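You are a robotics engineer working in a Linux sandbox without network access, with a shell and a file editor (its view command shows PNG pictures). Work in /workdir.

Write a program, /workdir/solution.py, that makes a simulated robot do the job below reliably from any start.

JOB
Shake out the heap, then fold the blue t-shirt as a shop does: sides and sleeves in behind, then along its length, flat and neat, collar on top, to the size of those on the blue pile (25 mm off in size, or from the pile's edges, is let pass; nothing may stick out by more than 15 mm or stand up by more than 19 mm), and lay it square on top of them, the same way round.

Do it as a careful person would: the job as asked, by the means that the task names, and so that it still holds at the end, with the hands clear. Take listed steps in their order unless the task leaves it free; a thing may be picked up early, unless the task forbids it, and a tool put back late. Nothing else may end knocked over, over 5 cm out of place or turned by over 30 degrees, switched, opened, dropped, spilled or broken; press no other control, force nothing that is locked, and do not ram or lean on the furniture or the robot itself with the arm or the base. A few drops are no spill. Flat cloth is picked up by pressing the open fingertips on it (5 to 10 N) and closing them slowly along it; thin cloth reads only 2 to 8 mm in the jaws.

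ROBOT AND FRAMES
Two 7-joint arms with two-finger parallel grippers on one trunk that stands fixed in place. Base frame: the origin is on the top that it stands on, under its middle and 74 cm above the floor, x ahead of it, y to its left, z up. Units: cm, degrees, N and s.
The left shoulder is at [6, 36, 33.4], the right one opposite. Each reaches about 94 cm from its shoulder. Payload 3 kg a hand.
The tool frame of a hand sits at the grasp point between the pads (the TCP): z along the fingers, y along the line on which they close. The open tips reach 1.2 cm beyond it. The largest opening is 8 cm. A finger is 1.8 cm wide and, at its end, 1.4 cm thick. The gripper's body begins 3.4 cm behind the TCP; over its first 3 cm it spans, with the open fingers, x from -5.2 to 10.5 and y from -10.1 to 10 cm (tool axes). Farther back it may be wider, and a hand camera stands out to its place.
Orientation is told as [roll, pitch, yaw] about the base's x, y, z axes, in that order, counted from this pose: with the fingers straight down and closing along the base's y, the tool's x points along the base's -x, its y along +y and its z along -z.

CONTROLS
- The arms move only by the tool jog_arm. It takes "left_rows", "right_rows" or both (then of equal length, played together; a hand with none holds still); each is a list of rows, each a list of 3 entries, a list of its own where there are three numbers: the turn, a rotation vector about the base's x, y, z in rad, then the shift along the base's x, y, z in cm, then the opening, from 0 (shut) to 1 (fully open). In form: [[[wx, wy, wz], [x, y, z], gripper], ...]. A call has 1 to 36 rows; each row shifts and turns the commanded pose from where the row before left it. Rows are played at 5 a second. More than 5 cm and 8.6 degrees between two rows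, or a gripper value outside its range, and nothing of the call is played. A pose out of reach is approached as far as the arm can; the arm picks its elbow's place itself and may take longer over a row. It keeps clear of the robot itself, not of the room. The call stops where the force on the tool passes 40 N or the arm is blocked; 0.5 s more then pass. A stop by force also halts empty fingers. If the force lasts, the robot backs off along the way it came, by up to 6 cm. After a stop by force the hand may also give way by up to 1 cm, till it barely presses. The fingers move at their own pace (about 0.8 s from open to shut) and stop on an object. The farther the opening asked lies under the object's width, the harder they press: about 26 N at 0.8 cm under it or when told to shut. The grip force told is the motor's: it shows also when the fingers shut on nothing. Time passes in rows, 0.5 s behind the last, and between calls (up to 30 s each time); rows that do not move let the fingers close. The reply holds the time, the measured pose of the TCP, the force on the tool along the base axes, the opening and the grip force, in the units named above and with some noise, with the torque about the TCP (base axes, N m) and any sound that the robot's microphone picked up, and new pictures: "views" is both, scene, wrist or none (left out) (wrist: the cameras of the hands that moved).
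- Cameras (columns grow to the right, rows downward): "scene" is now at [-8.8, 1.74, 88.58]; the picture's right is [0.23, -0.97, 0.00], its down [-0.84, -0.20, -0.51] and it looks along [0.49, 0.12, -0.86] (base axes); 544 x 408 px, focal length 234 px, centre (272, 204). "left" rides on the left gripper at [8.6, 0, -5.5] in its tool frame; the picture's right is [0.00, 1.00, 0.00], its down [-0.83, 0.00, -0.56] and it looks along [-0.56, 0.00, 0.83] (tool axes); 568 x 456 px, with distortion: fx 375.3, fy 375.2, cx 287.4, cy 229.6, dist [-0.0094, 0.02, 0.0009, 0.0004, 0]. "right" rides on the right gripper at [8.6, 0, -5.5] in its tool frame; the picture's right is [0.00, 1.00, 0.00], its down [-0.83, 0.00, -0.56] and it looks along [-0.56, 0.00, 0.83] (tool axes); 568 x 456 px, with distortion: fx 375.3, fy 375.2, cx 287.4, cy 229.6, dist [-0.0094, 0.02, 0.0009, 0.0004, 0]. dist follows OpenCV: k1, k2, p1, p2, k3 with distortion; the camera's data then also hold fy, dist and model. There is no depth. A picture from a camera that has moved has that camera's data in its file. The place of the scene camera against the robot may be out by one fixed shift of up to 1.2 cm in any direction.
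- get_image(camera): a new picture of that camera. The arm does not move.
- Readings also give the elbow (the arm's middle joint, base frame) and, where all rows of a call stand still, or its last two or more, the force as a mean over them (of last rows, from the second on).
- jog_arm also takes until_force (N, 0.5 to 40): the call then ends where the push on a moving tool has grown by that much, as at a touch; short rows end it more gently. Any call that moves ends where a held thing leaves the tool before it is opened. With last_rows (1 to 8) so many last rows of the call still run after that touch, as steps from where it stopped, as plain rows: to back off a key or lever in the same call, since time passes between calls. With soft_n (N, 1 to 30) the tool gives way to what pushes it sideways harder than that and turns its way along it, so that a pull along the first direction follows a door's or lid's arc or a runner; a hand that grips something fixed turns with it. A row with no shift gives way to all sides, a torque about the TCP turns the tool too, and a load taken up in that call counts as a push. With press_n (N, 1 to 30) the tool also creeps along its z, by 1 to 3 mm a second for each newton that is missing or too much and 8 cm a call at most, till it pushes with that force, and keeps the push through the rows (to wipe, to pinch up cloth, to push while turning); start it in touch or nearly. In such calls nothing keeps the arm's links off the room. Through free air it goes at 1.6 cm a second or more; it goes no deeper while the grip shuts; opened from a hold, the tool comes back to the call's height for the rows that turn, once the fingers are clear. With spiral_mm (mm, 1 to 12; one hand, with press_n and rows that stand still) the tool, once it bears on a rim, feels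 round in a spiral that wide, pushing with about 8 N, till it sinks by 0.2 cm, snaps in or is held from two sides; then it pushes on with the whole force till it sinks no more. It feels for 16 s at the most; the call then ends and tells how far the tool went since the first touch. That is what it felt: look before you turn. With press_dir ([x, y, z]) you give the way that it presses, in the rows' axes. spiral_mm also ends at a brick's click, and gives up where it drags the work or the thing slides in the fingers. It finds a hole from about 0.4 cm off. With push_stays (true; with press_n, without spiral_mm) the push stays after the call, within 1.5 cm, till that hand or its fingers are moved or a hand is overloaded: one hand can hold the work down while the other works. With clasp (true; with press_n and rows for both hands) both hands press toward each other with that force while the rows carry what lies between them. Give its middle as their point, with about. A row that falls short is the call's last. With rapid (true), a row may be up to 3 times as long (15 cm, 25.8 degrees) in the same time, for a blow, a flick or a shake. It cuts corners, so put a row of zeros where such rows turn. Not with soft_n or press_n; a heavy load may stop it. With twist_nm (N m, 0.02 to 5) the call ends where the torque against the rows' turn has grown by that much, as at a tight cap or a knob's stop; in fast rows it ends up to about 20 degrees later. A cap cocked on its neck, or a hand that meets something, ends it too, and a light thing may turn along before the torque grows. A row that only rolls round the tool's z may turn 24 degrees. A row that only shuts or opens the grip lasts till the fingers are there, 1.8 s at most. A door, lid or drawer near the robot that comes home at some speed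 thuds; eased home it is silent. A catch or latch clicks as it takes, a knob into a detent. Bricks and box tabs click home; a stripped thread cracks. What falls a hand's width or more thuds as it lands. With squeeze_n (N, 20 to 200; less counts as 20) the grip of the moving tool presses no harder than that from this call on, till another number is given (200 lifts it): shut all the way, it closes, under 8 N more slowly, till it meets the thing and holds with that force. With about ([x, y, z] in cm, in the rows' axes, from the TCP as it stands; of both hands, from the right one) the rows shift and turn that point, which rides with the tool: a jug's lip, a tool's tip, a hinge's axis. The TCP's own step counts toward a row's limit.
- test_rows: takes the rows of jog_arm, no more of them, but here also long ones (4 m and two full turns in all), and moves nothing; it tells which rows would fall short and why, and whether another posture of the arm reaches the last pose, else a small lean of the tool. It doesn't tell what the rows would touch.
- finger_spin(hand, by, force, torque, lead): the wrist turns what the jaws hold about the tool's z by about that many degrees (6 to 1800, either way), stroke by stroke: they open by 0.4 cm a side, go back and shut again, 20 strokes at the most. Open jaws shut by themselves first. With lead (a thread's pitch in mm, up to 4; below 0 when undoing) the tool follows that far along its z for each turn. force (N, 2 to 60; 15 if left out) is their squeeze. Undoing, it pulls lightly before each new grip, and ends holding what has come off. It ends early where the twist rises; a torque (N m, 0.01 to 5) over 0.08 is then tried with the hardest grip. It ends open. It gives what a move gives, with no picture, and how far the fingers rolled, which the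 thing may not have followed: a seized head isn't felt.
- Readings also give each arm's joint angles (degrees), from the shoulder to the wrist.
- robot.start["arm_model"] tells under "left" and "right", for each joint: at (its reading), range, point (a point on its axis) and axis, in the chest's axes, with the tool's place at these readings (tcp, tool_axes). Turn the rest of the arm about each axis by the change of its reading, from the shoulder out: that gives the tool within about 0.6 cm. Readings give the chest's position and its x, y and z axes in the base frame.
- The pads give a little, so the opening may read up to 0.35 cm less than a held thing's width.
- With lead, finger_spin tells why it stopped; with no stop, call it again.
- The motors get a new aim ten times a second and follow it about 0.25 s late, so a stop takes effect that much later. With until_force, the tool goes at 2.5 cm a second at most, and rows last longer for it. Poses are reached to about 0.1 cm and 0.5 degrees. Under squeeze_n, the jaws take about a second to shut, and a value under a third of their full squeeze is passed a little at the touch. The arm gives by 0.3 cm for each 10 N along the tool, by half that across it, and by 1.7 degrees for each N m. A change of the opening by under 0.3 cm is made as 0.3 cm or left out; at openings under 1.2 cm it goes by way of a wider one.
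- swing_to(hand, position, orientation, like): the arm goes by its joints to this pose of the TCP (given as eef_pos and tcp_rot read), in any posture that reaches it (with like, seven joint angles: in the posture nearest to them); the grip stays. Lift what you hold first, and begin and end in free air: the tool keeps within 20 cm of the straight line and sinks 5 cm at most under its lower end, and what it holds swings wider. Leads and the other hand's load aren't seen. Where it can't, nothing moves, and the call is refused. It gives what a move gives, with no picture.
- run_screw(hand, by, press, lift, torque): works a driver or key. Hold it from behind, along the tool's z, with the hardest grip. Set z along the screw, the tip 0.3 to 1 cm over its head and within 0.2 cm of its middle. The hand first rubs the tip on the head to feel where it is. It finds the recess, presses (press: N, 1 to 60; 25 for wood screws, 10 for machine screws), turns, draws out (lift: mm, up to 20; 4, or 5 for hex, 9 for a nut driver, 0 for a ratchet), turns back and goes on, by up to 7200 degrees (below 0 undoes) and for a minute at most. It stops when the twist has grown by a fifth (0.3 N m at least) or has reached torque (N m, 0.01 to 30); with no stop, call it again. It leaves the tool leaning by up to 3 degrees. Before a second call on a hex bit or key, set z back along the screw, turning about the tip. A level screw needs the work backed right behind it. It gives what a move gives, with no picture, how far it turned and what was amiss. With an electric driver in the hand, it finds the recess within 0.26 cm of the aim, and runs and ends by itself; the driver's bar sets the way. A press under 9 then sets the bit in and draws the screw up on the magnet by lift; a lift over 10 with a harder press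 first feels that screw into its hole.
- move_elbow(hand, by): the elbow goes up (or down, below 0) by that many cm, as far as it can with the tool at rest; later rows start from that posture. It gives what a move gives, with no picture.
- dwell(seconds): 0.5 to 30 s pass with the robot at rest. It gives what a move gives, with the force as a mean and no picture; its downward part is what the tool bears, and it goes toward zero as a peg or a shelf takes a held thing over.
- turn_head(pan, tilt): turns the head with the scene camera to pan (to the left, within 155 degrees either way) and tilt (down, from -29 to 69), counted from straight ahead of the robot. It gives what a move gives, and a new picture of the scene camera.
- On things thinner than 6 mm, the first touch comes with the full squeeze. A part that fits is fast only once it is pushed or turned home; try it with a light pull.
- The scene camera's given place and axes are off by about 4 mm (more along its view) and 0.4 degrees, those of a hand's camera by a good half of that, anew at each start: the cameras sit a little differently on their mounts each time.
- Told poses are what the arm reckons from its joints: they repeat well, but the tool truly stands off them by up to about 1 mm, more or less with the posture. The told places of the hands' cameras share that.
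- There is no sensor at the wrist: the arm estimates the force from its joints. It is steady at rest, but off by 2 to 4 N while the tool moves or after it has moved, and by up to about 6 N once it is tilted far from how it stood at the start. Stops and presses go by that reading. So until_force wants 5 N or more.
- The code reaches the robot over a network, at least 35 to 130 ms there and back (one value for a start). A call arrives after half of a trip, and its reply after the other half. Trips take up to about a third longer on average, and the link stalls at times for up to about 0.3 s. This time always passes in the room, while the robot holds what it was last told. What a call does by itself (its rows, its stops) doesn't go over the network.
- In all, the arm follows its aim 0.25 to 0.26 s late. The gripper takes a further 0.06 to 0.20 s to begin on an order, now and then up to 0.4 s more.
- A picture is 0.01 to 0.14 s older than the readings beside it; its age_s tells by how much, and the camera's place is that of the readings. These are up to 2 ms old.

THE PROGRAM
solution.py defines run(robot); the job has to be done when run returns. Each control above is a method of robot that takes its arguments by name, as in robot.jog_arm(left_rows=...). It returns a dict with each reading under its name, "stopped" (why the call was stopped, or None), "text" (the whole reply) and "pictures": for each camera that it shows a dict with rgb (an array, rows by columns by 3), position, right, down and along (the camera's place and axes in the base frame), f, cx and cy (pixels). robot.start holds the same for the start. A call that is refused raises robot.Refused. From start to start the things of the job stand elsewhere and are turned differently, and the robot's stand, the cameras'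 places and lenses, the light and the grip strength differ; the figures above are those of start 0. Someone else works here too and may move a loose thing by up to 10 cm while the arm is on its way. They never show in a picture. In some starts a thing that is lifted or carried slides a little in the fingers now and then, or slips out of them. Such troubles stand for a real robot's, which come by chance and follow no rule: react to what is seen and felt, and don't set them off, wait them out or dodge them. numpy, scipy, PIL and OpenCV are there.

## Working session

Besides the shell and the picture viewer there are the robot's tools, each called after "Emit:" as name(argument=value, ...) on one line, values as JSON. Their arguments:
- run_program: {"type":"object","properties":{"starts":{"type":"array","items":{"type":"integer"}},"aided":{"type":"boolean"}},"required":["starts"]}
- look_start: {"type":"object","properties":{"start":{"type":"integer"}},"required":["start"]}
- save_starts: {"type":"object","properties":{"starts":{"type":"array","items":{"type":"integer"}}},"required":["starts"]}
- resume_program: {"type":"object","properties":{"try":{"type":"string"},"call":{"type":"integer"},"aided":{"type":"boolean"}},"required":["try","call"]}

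Start 0 reads:
time: 0.0
left_eef_pos: [53.16, 16.31, 36.15]
left_tcp_rot: [0.0, 0.0, 0.0]
left_wrist_force: [0.0, 0.0, 0.0]
left_moment: [0.0, 0.0, 0.0]
left_opening: 8.0
left_grasp_force: 0.1
left_joint angles: [16.7, -7.5, 5.8, 122.8, 0.8, 64.7, 22.0]
left_elbow: [9.59, 34.1, 65.8]
right_eef_pos: [50.32, -29.66, 34.34]
right_tcp_rot: [0.0, -0.1, -0.1]
right_wrist_force: [0.0, 0.0, 0.0]
right_moment: [0.0, 0.0, 0.0]
right_opening: 8.0
right_grasp_force: 0.1
right_joint angles: [3.4, -17.7, 4.5, 136.1, 1.6, 61.6, 6.9]
right_elbow: [4.22, -35.49, 66.0]
chest position: [0.02, 0.01, 33.38]
chest axes: [[1.0, 0.0, 0.0], [0.0, 1.0, 0.0], [0.0, 0.0, 1.0]]
head pan, tilt: [13.6, 59.4]
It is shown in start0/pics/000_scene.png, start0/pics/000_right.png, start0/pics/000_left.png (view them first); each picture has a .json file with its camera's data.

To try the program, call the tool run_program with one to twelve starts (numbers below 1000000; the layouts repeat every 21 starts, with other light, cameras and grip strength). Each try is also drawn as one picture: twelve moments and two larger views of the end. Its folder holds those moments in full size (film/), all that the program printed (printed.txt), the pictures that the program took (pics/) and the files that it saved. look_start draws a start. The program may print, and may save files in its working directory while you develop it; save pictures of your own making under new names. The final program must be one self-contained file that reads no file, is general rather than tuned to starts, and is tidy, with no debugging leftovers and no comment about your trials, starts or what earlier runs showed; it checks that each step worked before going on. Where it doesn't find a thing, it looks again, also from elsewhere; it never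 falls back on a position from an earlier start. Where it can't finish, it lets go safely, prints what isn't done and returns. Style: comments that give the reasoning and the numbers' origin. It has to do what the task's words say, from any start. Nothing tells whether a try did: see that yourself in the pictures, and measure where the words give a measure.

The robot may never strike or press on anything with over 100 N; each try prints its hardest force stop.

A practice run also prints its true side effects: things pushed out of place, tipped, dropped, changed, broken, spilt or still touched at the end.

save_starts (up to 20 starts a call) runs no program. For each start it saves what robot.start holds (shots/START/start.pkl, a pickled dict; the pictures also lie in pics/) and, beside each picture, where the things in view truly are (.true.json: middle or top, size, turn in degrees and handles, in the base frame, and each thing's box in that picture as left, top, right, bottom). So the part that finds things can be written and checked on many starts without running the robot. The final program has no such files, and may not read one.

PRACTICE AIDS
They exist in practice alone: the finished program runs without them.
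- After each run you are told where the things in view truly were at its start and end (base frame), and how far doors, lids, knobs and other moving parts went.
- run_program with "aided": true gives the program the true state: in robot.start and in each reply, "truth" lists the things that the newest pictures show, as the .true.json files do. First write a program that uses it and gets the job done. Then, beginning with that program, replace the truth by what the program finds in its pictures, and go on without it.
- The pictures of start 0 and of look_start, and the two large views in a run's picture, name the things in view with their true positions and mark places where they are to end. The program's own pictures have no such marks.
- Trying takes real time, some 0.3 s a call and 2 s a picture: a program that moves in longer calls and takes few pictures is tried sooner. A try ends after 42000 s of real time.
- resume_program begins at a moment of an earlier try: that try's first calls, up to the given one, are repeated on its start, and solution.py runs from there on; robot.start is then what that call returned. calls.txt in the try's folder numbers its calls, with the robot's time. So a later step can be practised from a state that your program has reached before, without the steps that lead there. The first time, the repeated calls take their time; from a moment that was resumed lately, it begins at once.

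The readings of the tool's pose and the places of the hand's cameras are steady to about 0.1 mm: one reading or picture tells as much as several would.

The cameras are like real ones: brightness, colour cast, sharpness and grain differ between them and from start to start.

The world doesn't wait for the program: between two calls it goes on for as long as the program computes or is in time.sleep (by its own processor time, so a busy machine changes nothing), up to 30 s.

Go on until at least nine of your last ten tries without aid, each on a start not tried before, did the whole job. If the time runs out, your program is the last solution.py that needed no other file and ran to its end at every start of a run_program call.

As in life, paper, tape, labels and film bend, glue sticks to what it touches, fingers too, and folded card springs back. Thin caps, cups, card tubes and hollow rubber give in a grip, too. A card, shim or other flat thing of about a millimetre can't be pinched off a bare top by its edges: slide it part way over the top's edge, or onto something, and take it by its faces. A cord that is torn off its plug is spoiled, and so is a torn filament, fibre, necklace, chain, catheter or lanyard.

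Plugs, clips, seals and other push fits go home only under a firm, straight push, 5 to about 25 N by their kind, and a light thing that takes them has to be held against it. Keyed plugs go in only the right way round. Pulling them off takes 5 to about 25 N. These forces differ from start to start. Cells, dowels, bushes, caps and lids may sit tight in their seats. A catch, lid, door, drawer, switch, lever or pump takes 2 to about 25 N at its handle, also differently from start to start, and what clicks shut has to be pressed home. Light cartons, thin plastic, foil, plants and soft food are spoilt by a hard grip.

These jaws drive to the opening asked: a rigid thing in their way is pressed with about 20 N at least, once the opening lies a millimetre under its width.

```bash
cd /workdir; ls -laR . | head -50; cat start0/pics/*.json; nproc; free -g; python3 -c "import numpy, scipy, cv2, PIL; print(numpy.__version__, scipy.__version__, cv2.__version__, PIL.__version__)"
```

```text
.:
total 16
drwxr-xr-x  4 agent agent 4096 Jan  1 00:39 .
drwxr-xr-x 22 root  root  4096 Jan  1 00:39 ..
drwxr-xr-x  2 agent agent 4096 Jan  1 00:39 pics
drwxr-xr-x  3 agent agent 4096 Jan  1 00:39 start0

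./pics:
total 8
drwxr-xr-x 2 agent agent 4096 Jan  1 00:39 .
drwxr-xr-x 4 agent agent 4096 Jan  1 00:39 ..

./start0:
total 12
drwxr-xr-x 3 agent agent 4096 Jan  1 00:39 .
drwxr-xr-x 4 agent agent 4096 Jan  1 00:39 ..
drwxr-xr-x 2 agent agent 4096 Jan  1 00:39 pics

./start0/pics:
total 980
drwxr-xr-x 2 agent agent   4096 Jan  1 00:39 .
drwxr-xr-x 3 agent agent   4096 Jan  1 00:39 ..
-rw-r--r-- 1 agent agent    268 Jan  1  1970 000_left.json
-rw-r--r-- 1 agent agent 327715 Jan  1  1970 000_left.png
-rw-r--r-- 1 agent agent    267 Jan  1  1970 000_right.json
-rw-r--r-- 1 agent agent 342929 Jan  1  1970 000_right.png
-rw-r--r-- 1 agent agent    192 Jan  1  1970 000_scene.json
-rw-r--r-- 1 agent agent 306378 Jan  1  1970 000_scene.png
{"position": [44.53, 16.36, 41.53], "right": [-0.0002, 1.0, 0.001], "down": [0.8276, -0.0004, 0.5615], "along": [0.5615, 0.0009, -0.8276], "f": 375.3, "cx": 287.4, "cy": 229.6, "fy": 375.2, "dist": [-0.0094, 0.02, 0.0009, 0.0004, 0], "model": "radial", "age_s": 0.037}{"position": [41.74, -29.73, 39.7], "right": [0.0013, 1.0, 0.0014], "down": [0.8266, -0.0018, 0.5628], "along": [0.5628, 0.0005, -0.8266], "f": 375.3, "cx": 287.4, "cy": 229.6, "fy": 375.2, "dist": [-0.0094, 0.02, 0.0009, 0.0004, 0], "model": "radial", "age_s": 0.04}{"position": [-8.8, 1.74, 88.58], "right": [0.2345, -0.9721, 0.0], "down": [-0.8369, -0.2019, -0.5087], "along": [0.4946, 0.1193, -0.8609], "f": 234.4, "cx": 272.0, "cy": 204.0, "age_s": 0.04}2
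               total        used        free      shared  buff/cache   available
Mem:               3           0           3           0           0           3
Swap:              0           0           0
2.3.5 1.16.1 4.12.0 12.3.0
```

View /workdir/start0/pics/000_scene.png

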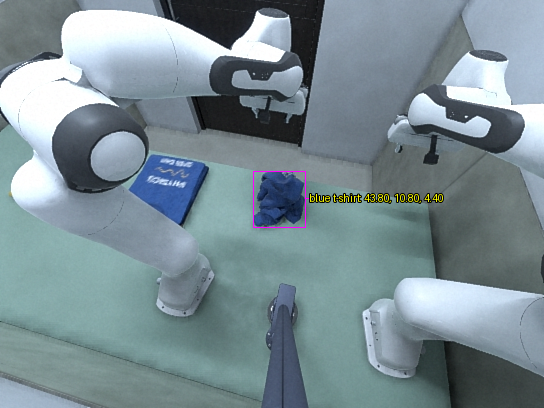

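View /workdir/start0/pics/000_left.png

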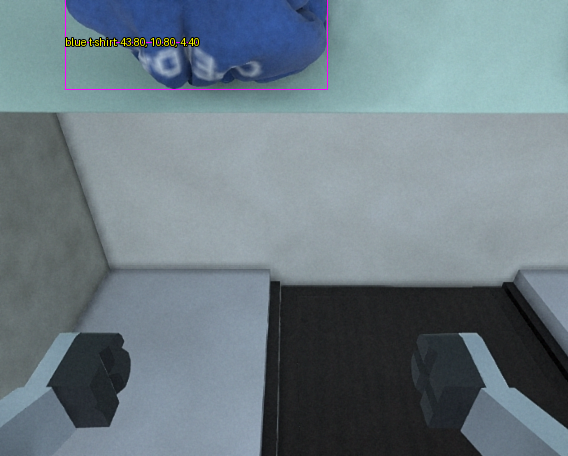

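View /workdir/start0/pics/000_right.png

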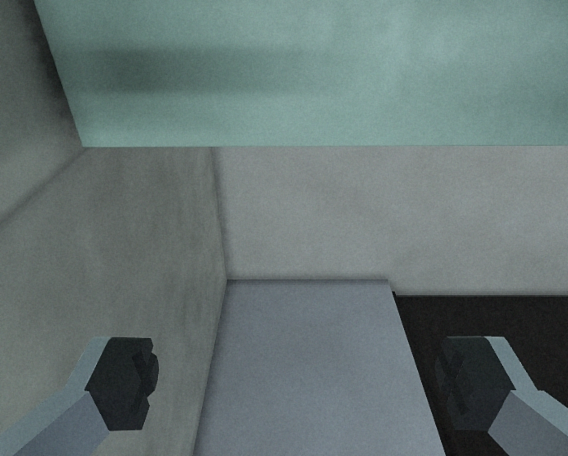

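Emit:
save_starts(starts=[0,1,2,3,4,5,6,7,8,9,10,11,12,13,14,15,16,17,18,19])

```text
shots/0: start.pkl, pics/000_scene.true.json, pics/000_right.true.json, pics/000_left.true.json
shots/1: start.pkl, pics/000_scene.true.json, pics/000_right.true.json, pics/000_left.true.json
shots/2: start.pkl, pics/000_scene.true.json, pics/000_right.true.json, pics/000_left.true.json
shots/3: start.pkl, pics/000_scene.true.json, pics/000_right.true.json, pics/000_left.true.json
shots/4: start.pkl, pics/000_scene.true.json, pics/000_right.true.json, pics/000_left.true.json
shots/5: start.pkl, pics/000_scene.true.json, pics/000_right.true.json, pics/000_left.true.json
shots/6: start.pkl, pics/000_scene.true.json, pics/000_right.true.json, pics/000_left.true.json
shots/7: start.pkl, pics/000_scene.true.json, pics/000_right.true.json, pics/000_left.true.json
shots/8: start.pkl, pics/000_scene.true.json, pics/000_right.true.json, pics/000_left.true.json
shots/9: start.pkl, pics/000_scene.true.json, pics/000_right.true.json, pics/000_left.true.json
shots/10: start.pkl, pics/000_scene.true.json, pics/000_right.true.json, pics/000_left.true.json
shots/11: start.pkl, pics/000_scene.true.json, pics/000_right.true.json, pics/000_left.true.json
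shots/12: start.pkl, pics/000_scene.true.json, pics/000_right.true.json, pics/000_left.true.json
shots/13: start.pkl, pics/000_scene.true.json, pics/000_right.true.json, pics/000_left.true.json
shots/14: start.pkl, pics/000_scene.true.json, pics/000_right.true.json, pics/000_left.true.json
shots/15: start.pkl, pics/000_scene.true.json, pics/000_right.true.json, pics/000_left.true.json
shots/16: start.pkl, pics/000_scene.true.json, pics/000_right.true.json, pics/000_left.true.json
shots/17: start.pkl, pics/000_scene.true.json, pics/000_right.true.json, pics/000_left.true.json
shots/18: start.pkl, pics/000_scene.true.json, pics/000_right.true.json, pics/000_left.true.json
shots/19: start.pkl, pics/000_scene.true.json, pics/000_right.true.json, pics/000_left.true.json
```

Emit:
look_start(start=1)

```text
time: 0.0
left_eef_pos: [55.67, 18.3, 28.32]
left_tcp_rot: [0.0, 0.0, 0.0]
left_wrist_force: [0.0, 0.0, 0.0]
left_moment: [0.0, 0.0, 0.0]
left_opening: 8.0
left_grasp_force: 0.0
left_joint angles: [14.2, -0.3, 5.4, 126.5, 0.0, 53.8, 19.6]
left_elbow: [13.59, 33.29, 65.01]
right_eef_pos: [54.78, -24.42, 32.1]
right_tcp_rot: [0.0, 0.0, -0.1]
right_wrist_force: [0.0, 0.0, 0.0]
right_moment: [0.0, 0.0, 0.0]
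right_opening: 8.0
right_grasp_force: 0.1
right_joint angles: [7.7, -7.1, 5.5, 128.5, 0.9, 58.6, 12.8]
right_elbow: [10.1, -34.69, 65.82]
chest position: [0.0, -0.01, 33.41]
chest axes: [[1.0, 0.0, 0.0], [0.0, 1.0, 0.0], [0.0, 0.0, 1.0]]
head pan, tilt: [14.2, 60.0]
pictures: runs/002_start1/pics/000_scene.png, runs/002_start1/pics/000_right.png, runs/002_start1/pics/000_left.png
```

```bash
cd /workdir; for i in 0 1 2 3 4 5; do cat shots/$i/pics/000_scene.true.json; echo; done; python3 -c "
import pickle
s=pickle.load(open('shots/0/start.pkl','rb'))
for k,v in s.items():
    if k!='pictures': print(k, v)
print({k:{a:(b if a!='rgb' else b.shape) for a,b in v.items()} for k,v in s['pictures'].items()})
"
python3 -c "
import cv2, numpy as np
ims=[cv2.imread(f'shots/{i}/pics/000_scene.png') for i in range(20)]
print([i.shape for i in ims])
ims=[cv2.resize(i,(544,408)) for i in ims]
for k in range(3):
    sub=(ims+[ims[0]*0]*9)[k*9:k*9+9]
    cv2.imwrite(f'pics/all{k}.png',np.vstack([np.hstack(sub[r*3:r*3+3]) for r in range(3)]))
"
```

```text
{"time_s": 0.0, "things": [{"name": "blue t-shirt", "centre": [43.8, 10.8, 4.4], "corners": [[50.8, 19.9, 0.3], [29.2, 17.4, 0.7], [36.6, -0.1, 1.0], [51.3, 4.5, 6.1]], "top_z": 14.4, "own_corners": [[42.9, 20.2, 0.4], [45.6, 9.8, 0.2], [31.2, 18.9, 1.2], [49.7, 17.7, 0.1]], "lies_open": 0.12, "neck": [40.6, -0.1, 0.5], "box": [253, 171, 305, 227]}]}
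{"time_s": 0.0, "things": [{"name": "blue t-shirt", "centre": [39.2, 9.2, 4.4], "corners": [[46.4, 20.1, 1.0], [31.7, 15.5, 6.1], [32.2, 0.1, 0.3], [53.8, 2.6, 0.7]], "top_z": 14.4, "own_corners": [[40.1, -0.2, 0.4], [37.4, 10.2, 0.2], [51.8, 1.1, 1.2], [33.3, 2.3, 0.1]], "lies_open": 0.12, "neck": [42.4, 20.1, 0.5], "box": [255, 180, 315, 239]}]}
{"time_s": 0.0, "things": [{"name": "blue t-shirt", "centre": [43.8, 10.8, 4.4], "corners": [[50.8, 19.9, 0.3], [29.2, 17.4, 0.7], [36.6, -0.1, 1.0], [51.3, 4.5, 6.1]], "top_z": 14.4, "own_corners": [[42.9, 20.2, 0.4], [45.6, 9.8, 0.2], [31.2, 18.9, 1.2], [49.7, 17.7, 0.1]], "lies_open": 0.12, "neck": [40.6, -0.1, 0.5], "box": [290, 159, 351, 218]}]}
{"time_s": 0.0, "things": [{"name": "blue t-shirt", "centre": [43.8, 10.8, 4.4], "corners": [[50.8, 19.9, 0.3], [29.2, 17.4, 0.7], [36.6, -0.1, 1.0], [51.3, 4.5, 6.1]], "top_z": 14.4, "own_corners": [[42.9, 20.2, 0.4], [45.6, 9.8, 0.2], [31.2, 18.9, 1.2], [49.7, 17.7, 0.1]], "lies_open": 0.12, "neck": [40.6, -0.1, 0.5], "box": [263, 168, 317, 223]}]}
{"time_s": 0.0, "things": [{"name": "blue t-shirt", "centre": [43.8, 10.8, 4.4], "corners": [[50.8, 19.9, 0.3], [29.2, 17.4, 0.7], [36.6, -0.1, 1.0], [51.3, 4.5, 6.1]], "top_z": 14.4, "own_corners": [[42.9, 20.2, 0.4], [45.6, 9.8, 0.2], [31.2, 18.9, 1.2], [49.7, 17.7, 0.1]], "lies_open": 0.12, "neck": [40.6, -0.1, 0.5], "box": [245, 172, 292, 226]}]}
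{"time_s": 0.0, "things": [{"name": "blue t-shirt", "centre": [43.8, 10.8, 4.4], "corners": [[50.8, 19.9, 0.3], [29.2, 17.4, 0.7], [36.6, -0.1, 1.0], [51.3, 4.5, 6.1]], "top_z": 14.4, "own_corners": [[42.9, 20.2, 0.4], [45.6, 9.8, 0.2], [31.2, 18.9, 1.2], [49.7, 17.7, 0.1]], "lies_open": 0.12, "neck": [40.6, -0.1, 0.5], "box": [261, 171, 309, 220]}]}
stopped None
text time: 0.0
left_eef_pos: [53.16, 16.31, 36.15]
left_tcp_rot: [0.0, 0.0, 0.0]
left_wrist_force: [0.0, 0.0, 0.0]
left_moment: [0.0, 0.0, 0.0]
left_opening: 8.0
left_grasp_force: 0.1
left_joint angles: [16.7, -7.5, 5.8, 122.8, 0.8, 64.7, 22.0]
left_elbow: [9.59, 34.1, 65.8]
right_eef_pos: [50.32, -29.66, 34.34]
right_tcp_rot: [0.0, -0.1, -0.1]
right_wrist_force: [0.0, 0.0, 0.0]
right_moment: [0.0, 0.0, 0.0]
right_opening: 8.0
right_grasp_force: 0.1
right_joint angles: [3.4, -17.7, 4.5, 136.1, 1.6, 61.6, 6.9]
right_elbow: [4.22, -35.49, 66.0]
chest position: [0.02, 0.01, 33.38]
chest axes: [[1.0, 0.0, 0.0], [0.0, 1.0, 0.0], [0.0, 0.0, 1.0]]
head pan, tilt: [13.6, 59.4]
time 0.0
left_eef_pos [53.16, 16.31, 36.15]
left_tcp_rot [0.0, 0.0, 0.0]
left_wrist_force [0.0, 0.0, 0.0]
left_moment [0.0, 0.0, 0.0]
left_opening 8.0
left_grasp_force 0.1
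left_joint angles [16.7, -7.5, 5.8, 122.8, 0.8, 64.7, 22.0]
left_elbow [9.59, 34.1, 65.8]
right_eef_pos [50.32, -29.66, 34.34]
right_tcp_rot [0.0, -0.1, -0.1]
right_wrist_force [0.0, 0.0, 0.0]
right_moment [0.0, 0.0, 0.0]
right_opening 8.0
right_grasp_force 0.1
right_joint angles [3.4, -17.7, 4.5, 136.1, 1.6, 61.6, 6.9]
right_elbow [4.22, -35.49, 66.0]
chest position [0.02, 0.01, 33.38]
chest axes [[1.0, 0.0, 0.0], [0.0, 1.0, 0.0], [0.0, 0.0, 1.0]]
head pan, tilt [13.6, 59.4]
arm_model {'left': {'at': [16.67, -7.52, 5.76, 122.79, 0.83, 64.72, 22.05], 'range': [[-164.0, 164.0], [-99.0, 99.0], [-164.0, 164.0], [6.0, 174.0], [-164.0, 164.0], [-33.0, 179.0], [-209.0, 119.0]], 'point': [[6.0, 36.0, 0.0], [6.0, 36.0, 0.0], [2.04, 37.19, 31.33], [9.6, 34.06, 32.41], [45.0, 19.61, 23.45], [45.0, 19.61, 23.45], [53.15, 16.31, 12.75]], 'axis': [[0.0, 0.0, -1.0], [0.2869, 0.958, 0.0], [0.1254, -0.0376, -0.9914], [0.3807, 0.9246, 0.0131], [-0.8381, 0.339, 0.4274], [0.3751, 0.927, 0.0], [0.0004, -0.0002, 1.0]], 'slides': [False, False, False, False, False, False, False], 'tcp': [53.15, 16.31, 2.75], 'tool_axes': [[-1.0, -0.0004, 0.0004], [-0.0004, 1.0, 0.0002], [-0.0004, 0.0002, -1.0]]}, 'right': {'at': [3.36, -17.72, 4.47, 136.07, 1.59, 61.55, 6.93], 'range': [[-164.0, 164.0], [-99.0, 99.0], [-164.0, 164.0], [6.0, 174.0], [-164.0, 164.0], [-33.0, 179.0], [-209.0, 119.0]], 'point': [[6.0, -36.0, 0.0], [6.0, -36.0, 0.0], [-3.6, -36.56, 30.1], [4.18, -35.46, 32.61], [41.59, -30.72, 21.6], [41.59, -30.72, 21.6], [50.33, -29.66, 10.91]], 'axis': [[0.0, 0.0, 1.0], [-0.0587, 0.9983, 0.0], [-0.3039, -0.0179, 0.9525], [-0.1326, 0.9909, -0.0237], [0.8734, 0.1055, -0.4755], [-0.1195, 0.9928, 0.0007], [0.0009, 0.0008, -1.0]], 'slides': [False, False, False, False, False, False, False], 'tcp': [50.34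, -29.65, 0.91], 'tool_axes': [[-1.0, 0.0011, -0.0009], [0.0011, 1.0, 0.0008], [0.0009, 0.0008, -1.0]]}}
{'scene': {'position': array([-8.8 ,  1.74, 88.58]), 'right': array([ 0.2345, -0.9721,  0.    ]), 'down': array([-0.8369, -0.2019, -0.5087]), 'along': array([ 0.4946,  0.1193, -0.8609]), 'f': 234.4, 'cx': 272.0, 'cy': 204.0, 'age_s': 0.04, 'rgb': (408, 544, 3)}, 'right': {'position': array([ 41.74, -29.73,  39.7 ]), 'right': array([0.0013, 1.    , 0.0014]), 'down': array([ 0.8266, -0.0018,  0.5628]), 'along': array([ 5.628e-01,  5.000e-04, -8.266e-01]), 'f': 375.3, 'cx': 287.4, 'cy': 229.6, 'fy': 375.2, 'dist': array([-0.0094,  0.02  ,  0.0009,  0.0004,  0.    ]), 'model': 'radial', 'age_s': 0.04, 'rgb': (456, 568, 3)}, 'left': {'position': array([44.53, 16.36, 41.53]), 'right': array([-2.e-04,  1.e+00,  1.e-03]), 'down': array([ 8.276e-01, -4.000e-04,  5.615e-01]), 'along': array([ 0.5615,  0.0009, -0.8276]), 'f': 375.3, 'cx': 287.4, 'cy': 229.6, 'fy': 375.2, 'dist': array([-0.0094,  0.02  ,  0.0009,  0.0004,  0.    ]), 'model': 'radial', 'age_s': 0.037, 'rgb': (456, 568, 3)}}
[(408, 544, 3), (408, 544, 3), (408, 544, 3), (408, 544, 3), (408, 544, 3), (408, 544, 3), (408, 544, 3), (408, 544, 3), (408, 544, 3), (408, 544, 3), (408, 544, 3), (408, 544, 3), (408, 544, 3), (408, 544, 3), (408, 544, 3), (408, 544, 3), (408, 544, 3), (408, 544, 3), (408, 544, 3), (408, 544, 3)]
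```

View /workdir/pics/all0.png

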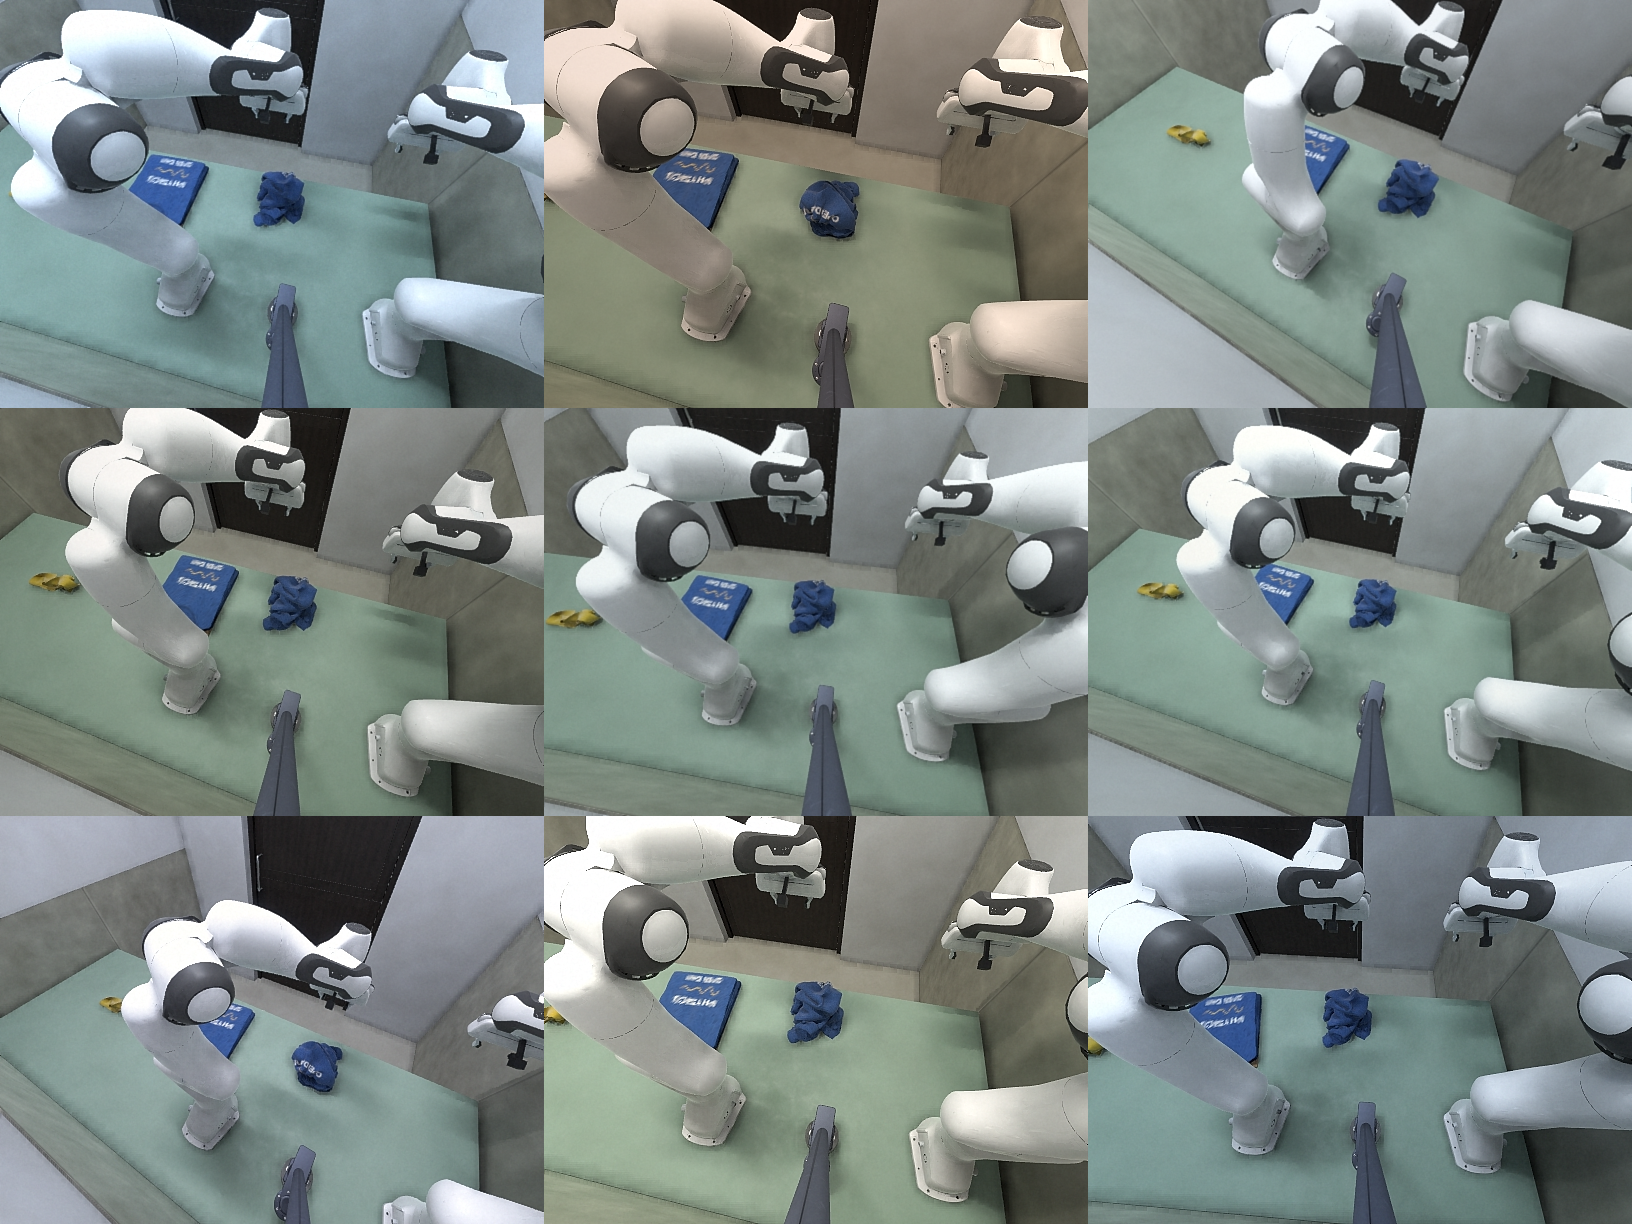

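View /workdir/pics/all1.png

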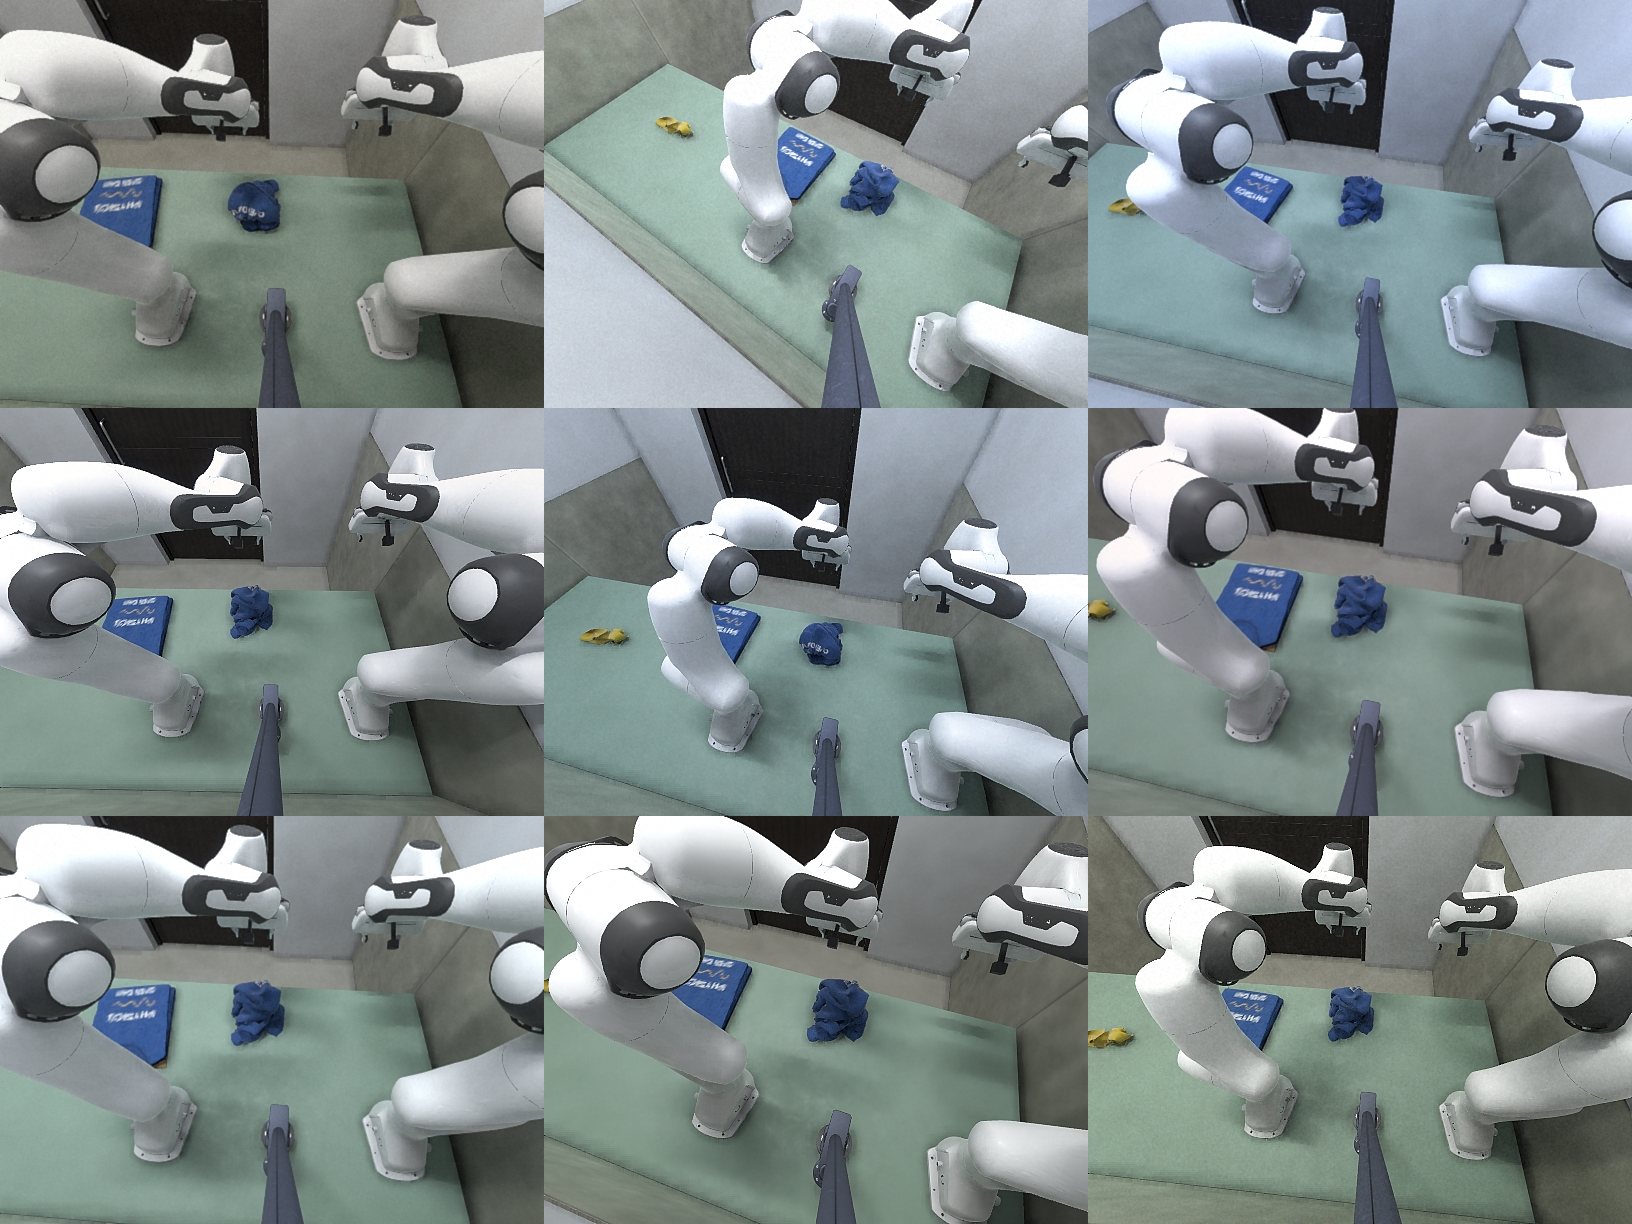

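```bash
cd /workdir; for i in $(seq 0 19); do python3 -c "
import json,pickle
t=json.load(open('shots/$i/pics/000_scene.true.json'))['things']
s=pickle.load(open('shots/$i/start.pkl','rb'))
c=s['pictures']['scene']
print($i,[(x['name'],x['centre'],x['neck']) for x in t],c['position'],c['f'],s['head pan, tilt'],s['left_eef_pos'],s['right_eef_pos'], s['pictures']['left']['f'])"; done
cat > util.py <<'E'
import numpy as np, cv2, json, pickle
def project(c,P):
    P=np.asarray(P,float)-np.asarray(c['position'])
    z=P@np.asarray(c['along']); z=np.where(z<1e-3,1e-3,z)
    x=P@np.asarray(c['right'])/z; y=P@np.asarray(c['down'])/z
    if 'dist' in c:
        k1,k2,p1,p2,k3=c['dist']; r2=np.minimum(x*x+y*y,2.0); g=1+k1*r2+k2*r2**2+k3*r2**3
        x,y=x*g+2*p1*x*y+p2*(r2+2*x*x),y*g+p1*(r2+2*y*y)+2*p2*x*y
    return np.stack([c['cx']+c['f']*x,c['cy']+c.get('fy',c['f'])*y],-1)
def top(c,xr=(-40,70),yr=(-70,110),res=0.2,z=0,grid=True):
    xs=np.arange(xr[1],xr[0],-res); ys=np.arange(yr[1],yr[0],-res)
    X,Y=np.meshgrid(xs,ys,indexing='ij')
    uv=project(c,np.stack([X,Y,X*0+z],-1)).astype(np.float32)
    im=cv2.remap(np.ascontiguousarray(c['rgb'][...,::-1]),uv[...,0],uv[...,1],cv2.INTER_CUBIC)
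    if grid:
        ov=im.copy()
        for x in range(-100,150,10):
            r=int(round((xr[1]-x)/res)); cv2.line(ov,(0,r),(im.shape[1],r),(0,255,255),1); cv2.putText(im,str(x),(2,r-2),0,0.4,(0,0,255),1);cv2.putText(ov,str(x),(2,r-2),0,0.4,(0,0,255),1)
        for y in range(-150,150,10):
            r=int(round((yr[1]-y)/res)); cv2.line(ov,(r,0),(r,im.shape[0]),(0,255,255),1); cv2.putText(im,str(y),(r+2,12),0,0.4,(0,0,255),1);cv2.putText(ov,str(y),(r+2,12),0,0.4,(0,0,255),1)
        im=cv2.addWeighted(im,0.75,ov,0.25,0)
    return im
def load(p):
    c=json.load(open(p[:-4]+'.json')); c['rgb']=cv2.imread(p)[...,::-1].copy(); return c
E
python3 -c "
from util import *
s=pickle.load(open('shots/3/start.pkl','rb'))
cv2.imwrite('pics/top.png',top(s['pictures']['scene'],yr=(-70,150),xr=(-50,70)))
"
```

```text
0 [('blue t-shirt', [43.8, 10.8, 4.4], [40.6, -0.1, 0.5])] [-8.8   1.74 88.58] 234.4 [13.6, 59.4] [53.16, 16.31, 36.15] [50.32, -29.66, 34.34] 375.3
1 [('blue t-shirt', [39.2, 9.2, 4.4], [42.4, 20.1, 0.5])] [-8.9   1.8  88.51] 279.3 [14.2, 60.0] [55.67, 18.3, 28.32] [54.78, -24.42, 32.1] 375.3
2 [('blue t-shirt', [43.8, 10.8, 4.4], [40.6, -0.1, 0.5])] [-9.88  3.24 88.15] 242.3 [28.0, 62.9] [65.76, 18.39, 27.83] [54.44, -30.81, 37.46] 375.3
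3 [('blue t-shirt', [43.8, 10.8, 4.4], [40.6, -0.1, 0.5])] [-9.15  2.22 88.39] 239.3 [17.9, 60.9] [61.87, 24.09, 31.91] [52.66, -23.93, 30.22] 375.3
4 [('blue t-shirt', [43.8, 10.8, 4.4], [40.6, -0.1, 0.5])] [-8.73  1.09 88.53] 219.8 [8.5, 59.8] [60.64, 17.97, 34.04] [62.52, -31.22, 29.82] 375.3
5 [('blue t-shirt', [43.8, 10.8, 4.4], [40.6, -0.1, 0.5])] [-9.05  2.02 88.43] 211.2 [16.2, 60.6] [61.38, 15.09, 34.85] [55.02, -38.13, 35.56] 375.3
6 [('blue t-shirt', [39.2, 9.2, 4.4], [42.4, 20.1, 0.5])] [-8.65  4.03 89.67] 222.8 [28.7, 51.5] [51.68, 11.26, 30.35] [56.13, -38.83, 29.81] 375.3
7 [('blue t-shirt', [43.8, 10.8, 4.4], [40.6, -0.1, 0.5])] [-8.81  1.43 88.51] 260.0 [11.3, 60.0] [60.96, 21.51, 36.22] [56.37, -35.29, 28.21] 375.3
8 [('blue t-shirt', [43.8, 10.8, 4.4], [40.6, -0.1, 0.5])] [-8.64  0.55 88.55] 237.4 [4.3, 59.6] [58.47, 13.11, 35.33] [56.15, -30.33, 34.91] 375.3
9 [('blue t-shirt', [39.2, 9.2, 4.4], [42.4, 20.1, 0.5])] [-8.69  0.35 88.5 ] 251.6 [2.8, 60.1] [52.8, 18.01, 28.82] [51.75, -26.42, 34.29] 375.3
10 [('blue t-shirt', [43.8, 10.8, 4.4], [40.6, -0.1, 0.5])] [-10.37   3.71  88.  ] 219.2 [33.4, 64.2] [64.96, 12.4, 34.23] [56.66, -31.38, 33.55] 375.3
11 [('blue t-shirt', [43.8, 10.8, 4.4], [40.6, -0.1, 0.5])] [-8.71  1.29 88.58] 212.9 [10.0, 59.4] [59.56, 22.26, 38.15] [52.62, -34.55, 33.73] 375.3
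12 [('blue t-shirt', [43.8, 10.8, 4.4], [40.6, -0.1, 0.5])] [-8.62  0.09 88.56] 207.8 [0.7, 59.6] [52.62, 10.54, 36.07] [54.48, -36.72, 36.14] 375.3
13 [('blue t-shirt', [39.2, 9.2, 4.4], [42.4, 20.1, 0.5])] [-7.95  1.69 89.48] 207.4 [11.9, 52.9] [64.41, 13.2, 28.15] [46.57, -26.5, 34.92] 375.3
14 [('blue t-shirt', [43.8, 10.8, 4.4], [40.6, -0.1, 0.5])] [-8.78  1.35 88.54] 260.2 [10.6, 59.8] [62.16, 18.76, 30.88] [50.06, -23.21, 35.34] 375.3
15 [('blue t-shirt', [43.8, 10.8, 4.4], [40.6, -0.1, 0.5])] [-8.72  0.51 88.48] 259.1 [4.0, 60.2] [53.8, 10.79, 31.27] [57.62, -29.31, 27.87] 375.3
16 [('blue t-shirt', [43.8, 10.8, 4.4], [40.6, -0.1, 0.5])] [-9.15  2.21 88.4 ] 271.8 [17.9, 60.9] [51.02, 14.19, 30.09] [52.13, -24.84, 32.97] 375.3
17 [('blue t-shirt', [43.8, 10.8, 4.4], [40.6, -0.1, 0.5])] [-8.71  0.69 88.5 ] 222.1 [5.4, 60.0] [63.96, 14.31, 29.81] [59.01, -27.17, 29.2] 375.3
18 [('blue t-shirt', [39.2, 9.2, 4.4], [42.4, 20.1, 0.5])] [-9.12  2.22 88.43] 280.2 [17.9, 60.7] [54.14, 18.34, 36.46] [55.07, -26.57, 31.44] 375.3
19 [('blue t-shirt', [43.8, 10.8, 4.4], [40.6, -0.1, 0.5])] [-8.7  -0.2  88.49] 228.5 [-1.5, 60.2] [56.36, 19.99, 38.49] [57.76, -25.8, 29.56] 375.3
```

View /workdir/pics/top.png

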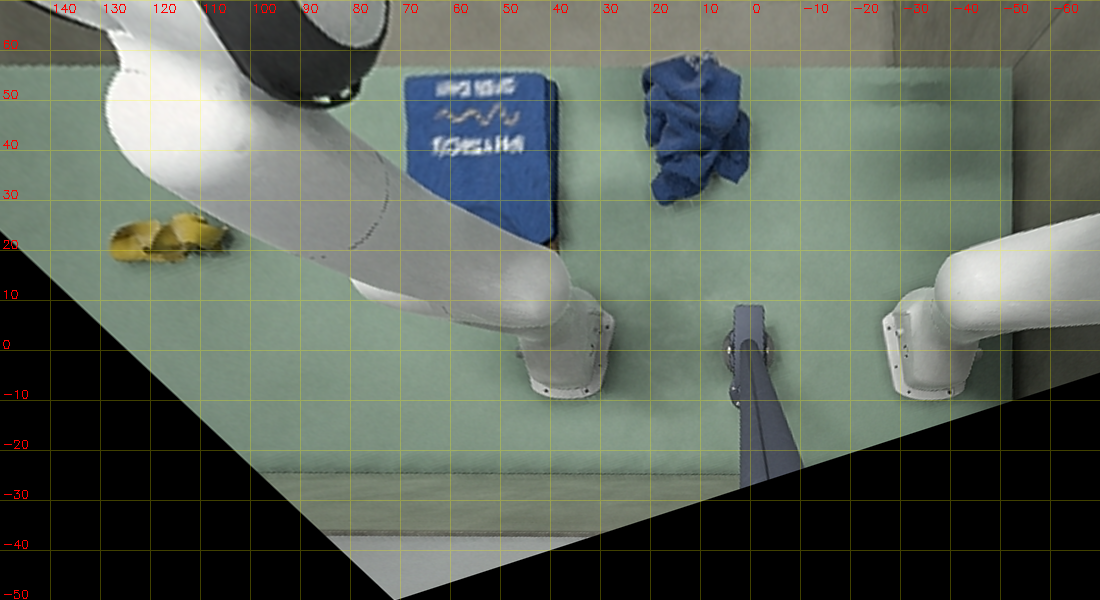

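```bash
cd /workdir; cat > lib0.py <<'E'
import numpy as np, cv2, time, pickle
from scipy.spatial.transform import Rotation as Rot
R0=np.diag([-1.,1.,-1.])
def rpy(r,p,y): return Rot.from_euler('xyz',[r,p,y],degrees=True).as_matrix()@R0
def to_rpy(R): return Rot.from_matrix(R@R0.T).as_euler('xyz',degrees=True)
class Bot:
    def __init__(s,robot):
        s.r=robot; s.st=robot.start; s.n=0
        s.grip={h:(1.0 if s.st[h+'_opening']>1.5 else 0.0) for h in('left','right')}
    def pos(s,h): return np.array(s.st[h+'_eef_pos'],float)
    def rot(s,h): return rpy(*s.st[h+'_tcp_rot'])
    def call(s,name,**k):
        t=time.time()
        r=getattr(s.r,name)(**k)
        if 'left_eef_pos' in r: s.st=r
        s.n+=1
        st=s.st
        print(s.n,name,'t=%.1f real=%.1f'%(st['time'],time.time()-t),'L',st['left_eef_pos'],st['left_tcp_rot'],st['left_opening'],st['left_wrist_force'],'R',st['right_eef_pos'],st['right_tcp_rot'],st['right_opening'],st['right_wrist_force'],r.get('stopped'))
        return r
    def rows(s,h,way,n):
        p,R=s.pos(h),s.rot(h); out=[]
        for (q,Q,g),k in zip(way,n):
            q=p if q is None else np.array(q,float); Q=R if Q is None else Q
            if g is not None: s.grip[h]=g
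            w=Rot.from_matrix(Q@R.T).as_rotvec()
            out+=[[(w/k).tolist(),((q-p)/k).tolist(),float(s.grip[h])]]*k
            p,R=q,Q
        return out
    def move(s,left=None,right=None,step=4.5,turn=8.0,least=1,views='none',**k):
        ways={h:(w if isinstance(w,list) else [w]) for h,w in(('left',left),('right',right)) if w is not None}
        m=len(next(iter(ways.values()))); n=[least]*m
        for h,way in ways.items():
            p,R=s.pos(h),s.rot(h)
            for i,(q,Q,g) in enumerate(way):
                q=p if q is None else np.array(q,float); Q=R if Q is None else Q
                n[i]=max(n[i],int(np.ceil(np.linalg.norm(q-p)/step)),int(np.ceil(np.degrees(Rot.from_matrix(Q@R.T).magnitude())/turn)))
                p,R=q,Q
        rows={h:s.rows(h,w,n) for h,w in ways.items()}
        N=sum(n)
        for a in range(0,N,36):
            r=s.call('jog_arm',views=views if a+36>=N else 'none',**{h+'_rows':v[a:a+36] for h,v in rows.items()},**k)
            if r['stopped']: break
        return r
    def pic(s,cam,name=None):
        r=s.r.get_image(camera=cam); c=r['pictures'][cam]
        if name: pickle.dump(c,open(name+'.pkl','wb'))
        return c
E
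cat lib0.py > solution.py; cat >> solution.py <<'E'
def run(robot):
    b=Bot(robot)
    b.move(left=([45,55,45],rpy(0,34,0),1),right=([48,0,45],rpy(0,34,0),1),views='both')
    b.move(left=([48,12,40],rpy(0,34,0),1),right=([45,-30,45],rpy(0,0,0),1),views='both')
    b.move(left=([45,10,20],rpy(0,0,0),1))
    r=b.move(left=([45,10,3],rpy(0,0,0),1),until_force=6,views='both')
    print(r['text'])
    r=b.move(left=(None,None,0),least=5,views='both')
    print(r['text']); print(r.get('truth'))
    r=b.move(left=([45,10,40],None,0),views='both')
    print(r['text']); print(r.get('truth'))
    r=b.move(left=([45,15,75],rpy(0,-60,0),0),views='both')
    print(r['text']); print(r.get('truth'))
    r=b.call('turn_head',pan=10,tilt=40)
    r=b.move(right=([30,-35,45],rpy(0,-50,70),1),views='both')
    print(r['text']); print(r.get('truth'))
E
```

```text
(no output)
```

Emit:
run_program(starts=[0], aided=true)

```text
start 0: the program ran to its end; ended at 28 s after 9 calls; force stops 0; side effects: open day tee is still touched; picture: runs/003_start0/film.png
truly, at the start (base frame, cm): blue t-shirt middle [43.8, 10.8, 4.4], its own corners (two of the hem, then the upper outer ends) [[42.9, 20.2, 0.4], [45.6, 9.8, 0.2], [31.2, 18.9, 1.2], [49.7, 17.7, 0.1]], the middle of its top edge [40.6, -0.1, 0.5], 12% lying open
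truly, at the end (base frame, cm): blue t-shirt middle [49.2, 15.0, 63.0], its own corners (two of the hem, then the upper outer ends) [[52.9, 17.3, 51.2], [52.0, 13.3, 60.2], [44.5, 13.9, 48.4], [54.4, 19.1, 41.5]], the middle of its top edge [49.2, 9.2, 50.0], 9% lying open
[-8.01, 37.11, 62.9]
right_eef_pos: [45.06, -29.87, 45.01]
right_tcp_rot: [-0.1, 0.4, 0.0]
right_wrist_force: [0.4, 1.9, -2.9]
right_moment: [-0.16, 0.01, 0.06]
right_opening: 8.0
right_grasp_force: 0.0
right_joint angles: [4.4, -29.6, 3.6, 130.5, 1.8, 79.5, 7.2]
right_elbow: [-2.51, -36.11, 64.92]
left joints allow a turn about the tool's z of: [260.0, -130.0]
chest position: [0.02, 0.01, 33.38]
chest axes: [[1.0, 0.0, 0.0], [0.0, 1.0, 0.0], [0.0, 0.0, 1.0]]
head pan, tilt: [13.6, 59.4]
[{'name': 'blue t-shirt', 'centre': [49.4, 15.2, 63.1], 'corners': [[51.7, 26.8, 52.3], [39.3, 15.8, 67.5], [48.5, 5.4, 49.6], [62.4, 11.2, 47.1]], 'top_z': 78.5, 'own_corners': [[53.1, 17.8, 51.3], [52.3, 13.5, 60.4], [44.9, 14.5, 48.4], [55.2, 19.7, 41.7]], 'lies_open': 0.09, 'neck': [49.7, 9.8, 50.0]}]
8 turn_head t=25.4 real=14.9 L [44.97, 14.9, 74.94] [-0.1, -60.1, 0.1] 1.22 [0.3, 3.0, -3.4] R [45.06, -29.87, 45.01] [-0.1, 0.4, 0.0] 8.0 [0.4, 1.8, -2.9] None
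9 jog_arm t=28.1 real=31.0 L [44.98, 14.9, 74.94] [-0.1, -60.1, 0.1] 1.22 [0.2, 3.4, -3.1] R [37.86, -32.37, 44.91] [8.8, -23.9, 30.3] 8.0 [-0.3, 0.5, -2.6] stopped in row 7 (right hand): the arm was blocked; the commanded pose is now the measured one
time: 28.1
left_eef_pos: [44.98, 14.9, 74.94]
left_tcp_rot: [-0.1, -60.1, 0.1]
left_wrist_force: [0.2, 3.4, -3.1]
left_moment: [-0.2, -0.03, -0.21]
left_opening: 1.22
left_grasp_force: 22.3
left_joint angles: [12.9, -39.5, 14.7, 116.1, -21.1, 49.2, 35.0]
left_elbow: [-8.01, 37.11, 62.9]
right_eef_pos: [37.86, -32.37, 44.91]
right_tcp_rot: [8.8, -23.9, 30.3]
right_wrist_force: [-0.3, 0.5, -2.6]
right_moment: [0.23, -0.13, -0.22]
right_opening: 8.0
right_grasp_force: 0.0
right_joint angles: [10.7, -56.4, -10.7, 152.7, 10.5, 66.2, -31.6]
right_elbow: [-15.2, -41.61, 57.62]
right joints allow a turn about the tool's z of: [200.0, -230.0]
the right forearm leant on something, up to 50 N
chest position: [0.02, 0.01, 33.38]
chest axes: [[1.0, 0.0, 0.0], [0.0, 1.0, 0.0], [0.0, 0.0, 1.0]]
head pan, tilt: [10.0, 40.1]
hardest press of base, trunk or arm so far: 36 N
stops so far: 1
stopped in row 7 (right hand): the arm was blocked; the commanded pose is now the measured one
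[{'name': 'blue t-shirt', 'centre': [49.2, 15.0, 63.0], 'corners': [[51.6, 26.3, 52.0], [39.4, 16.7, 66.5], [47.8, 5.3, 49.7], [61.7, 10.6, 46.8]], 'top_z': 78.5, 'own_corners': [[52.9, 17.3, 51.2], [52.0, 13.3, 60.2], [44.5, 13.9, 48.4], [54.4, 19.1, 41.5]], 'lies_open': 0.09, 'neck': [49.2, 9.2, 50.0]}]
```

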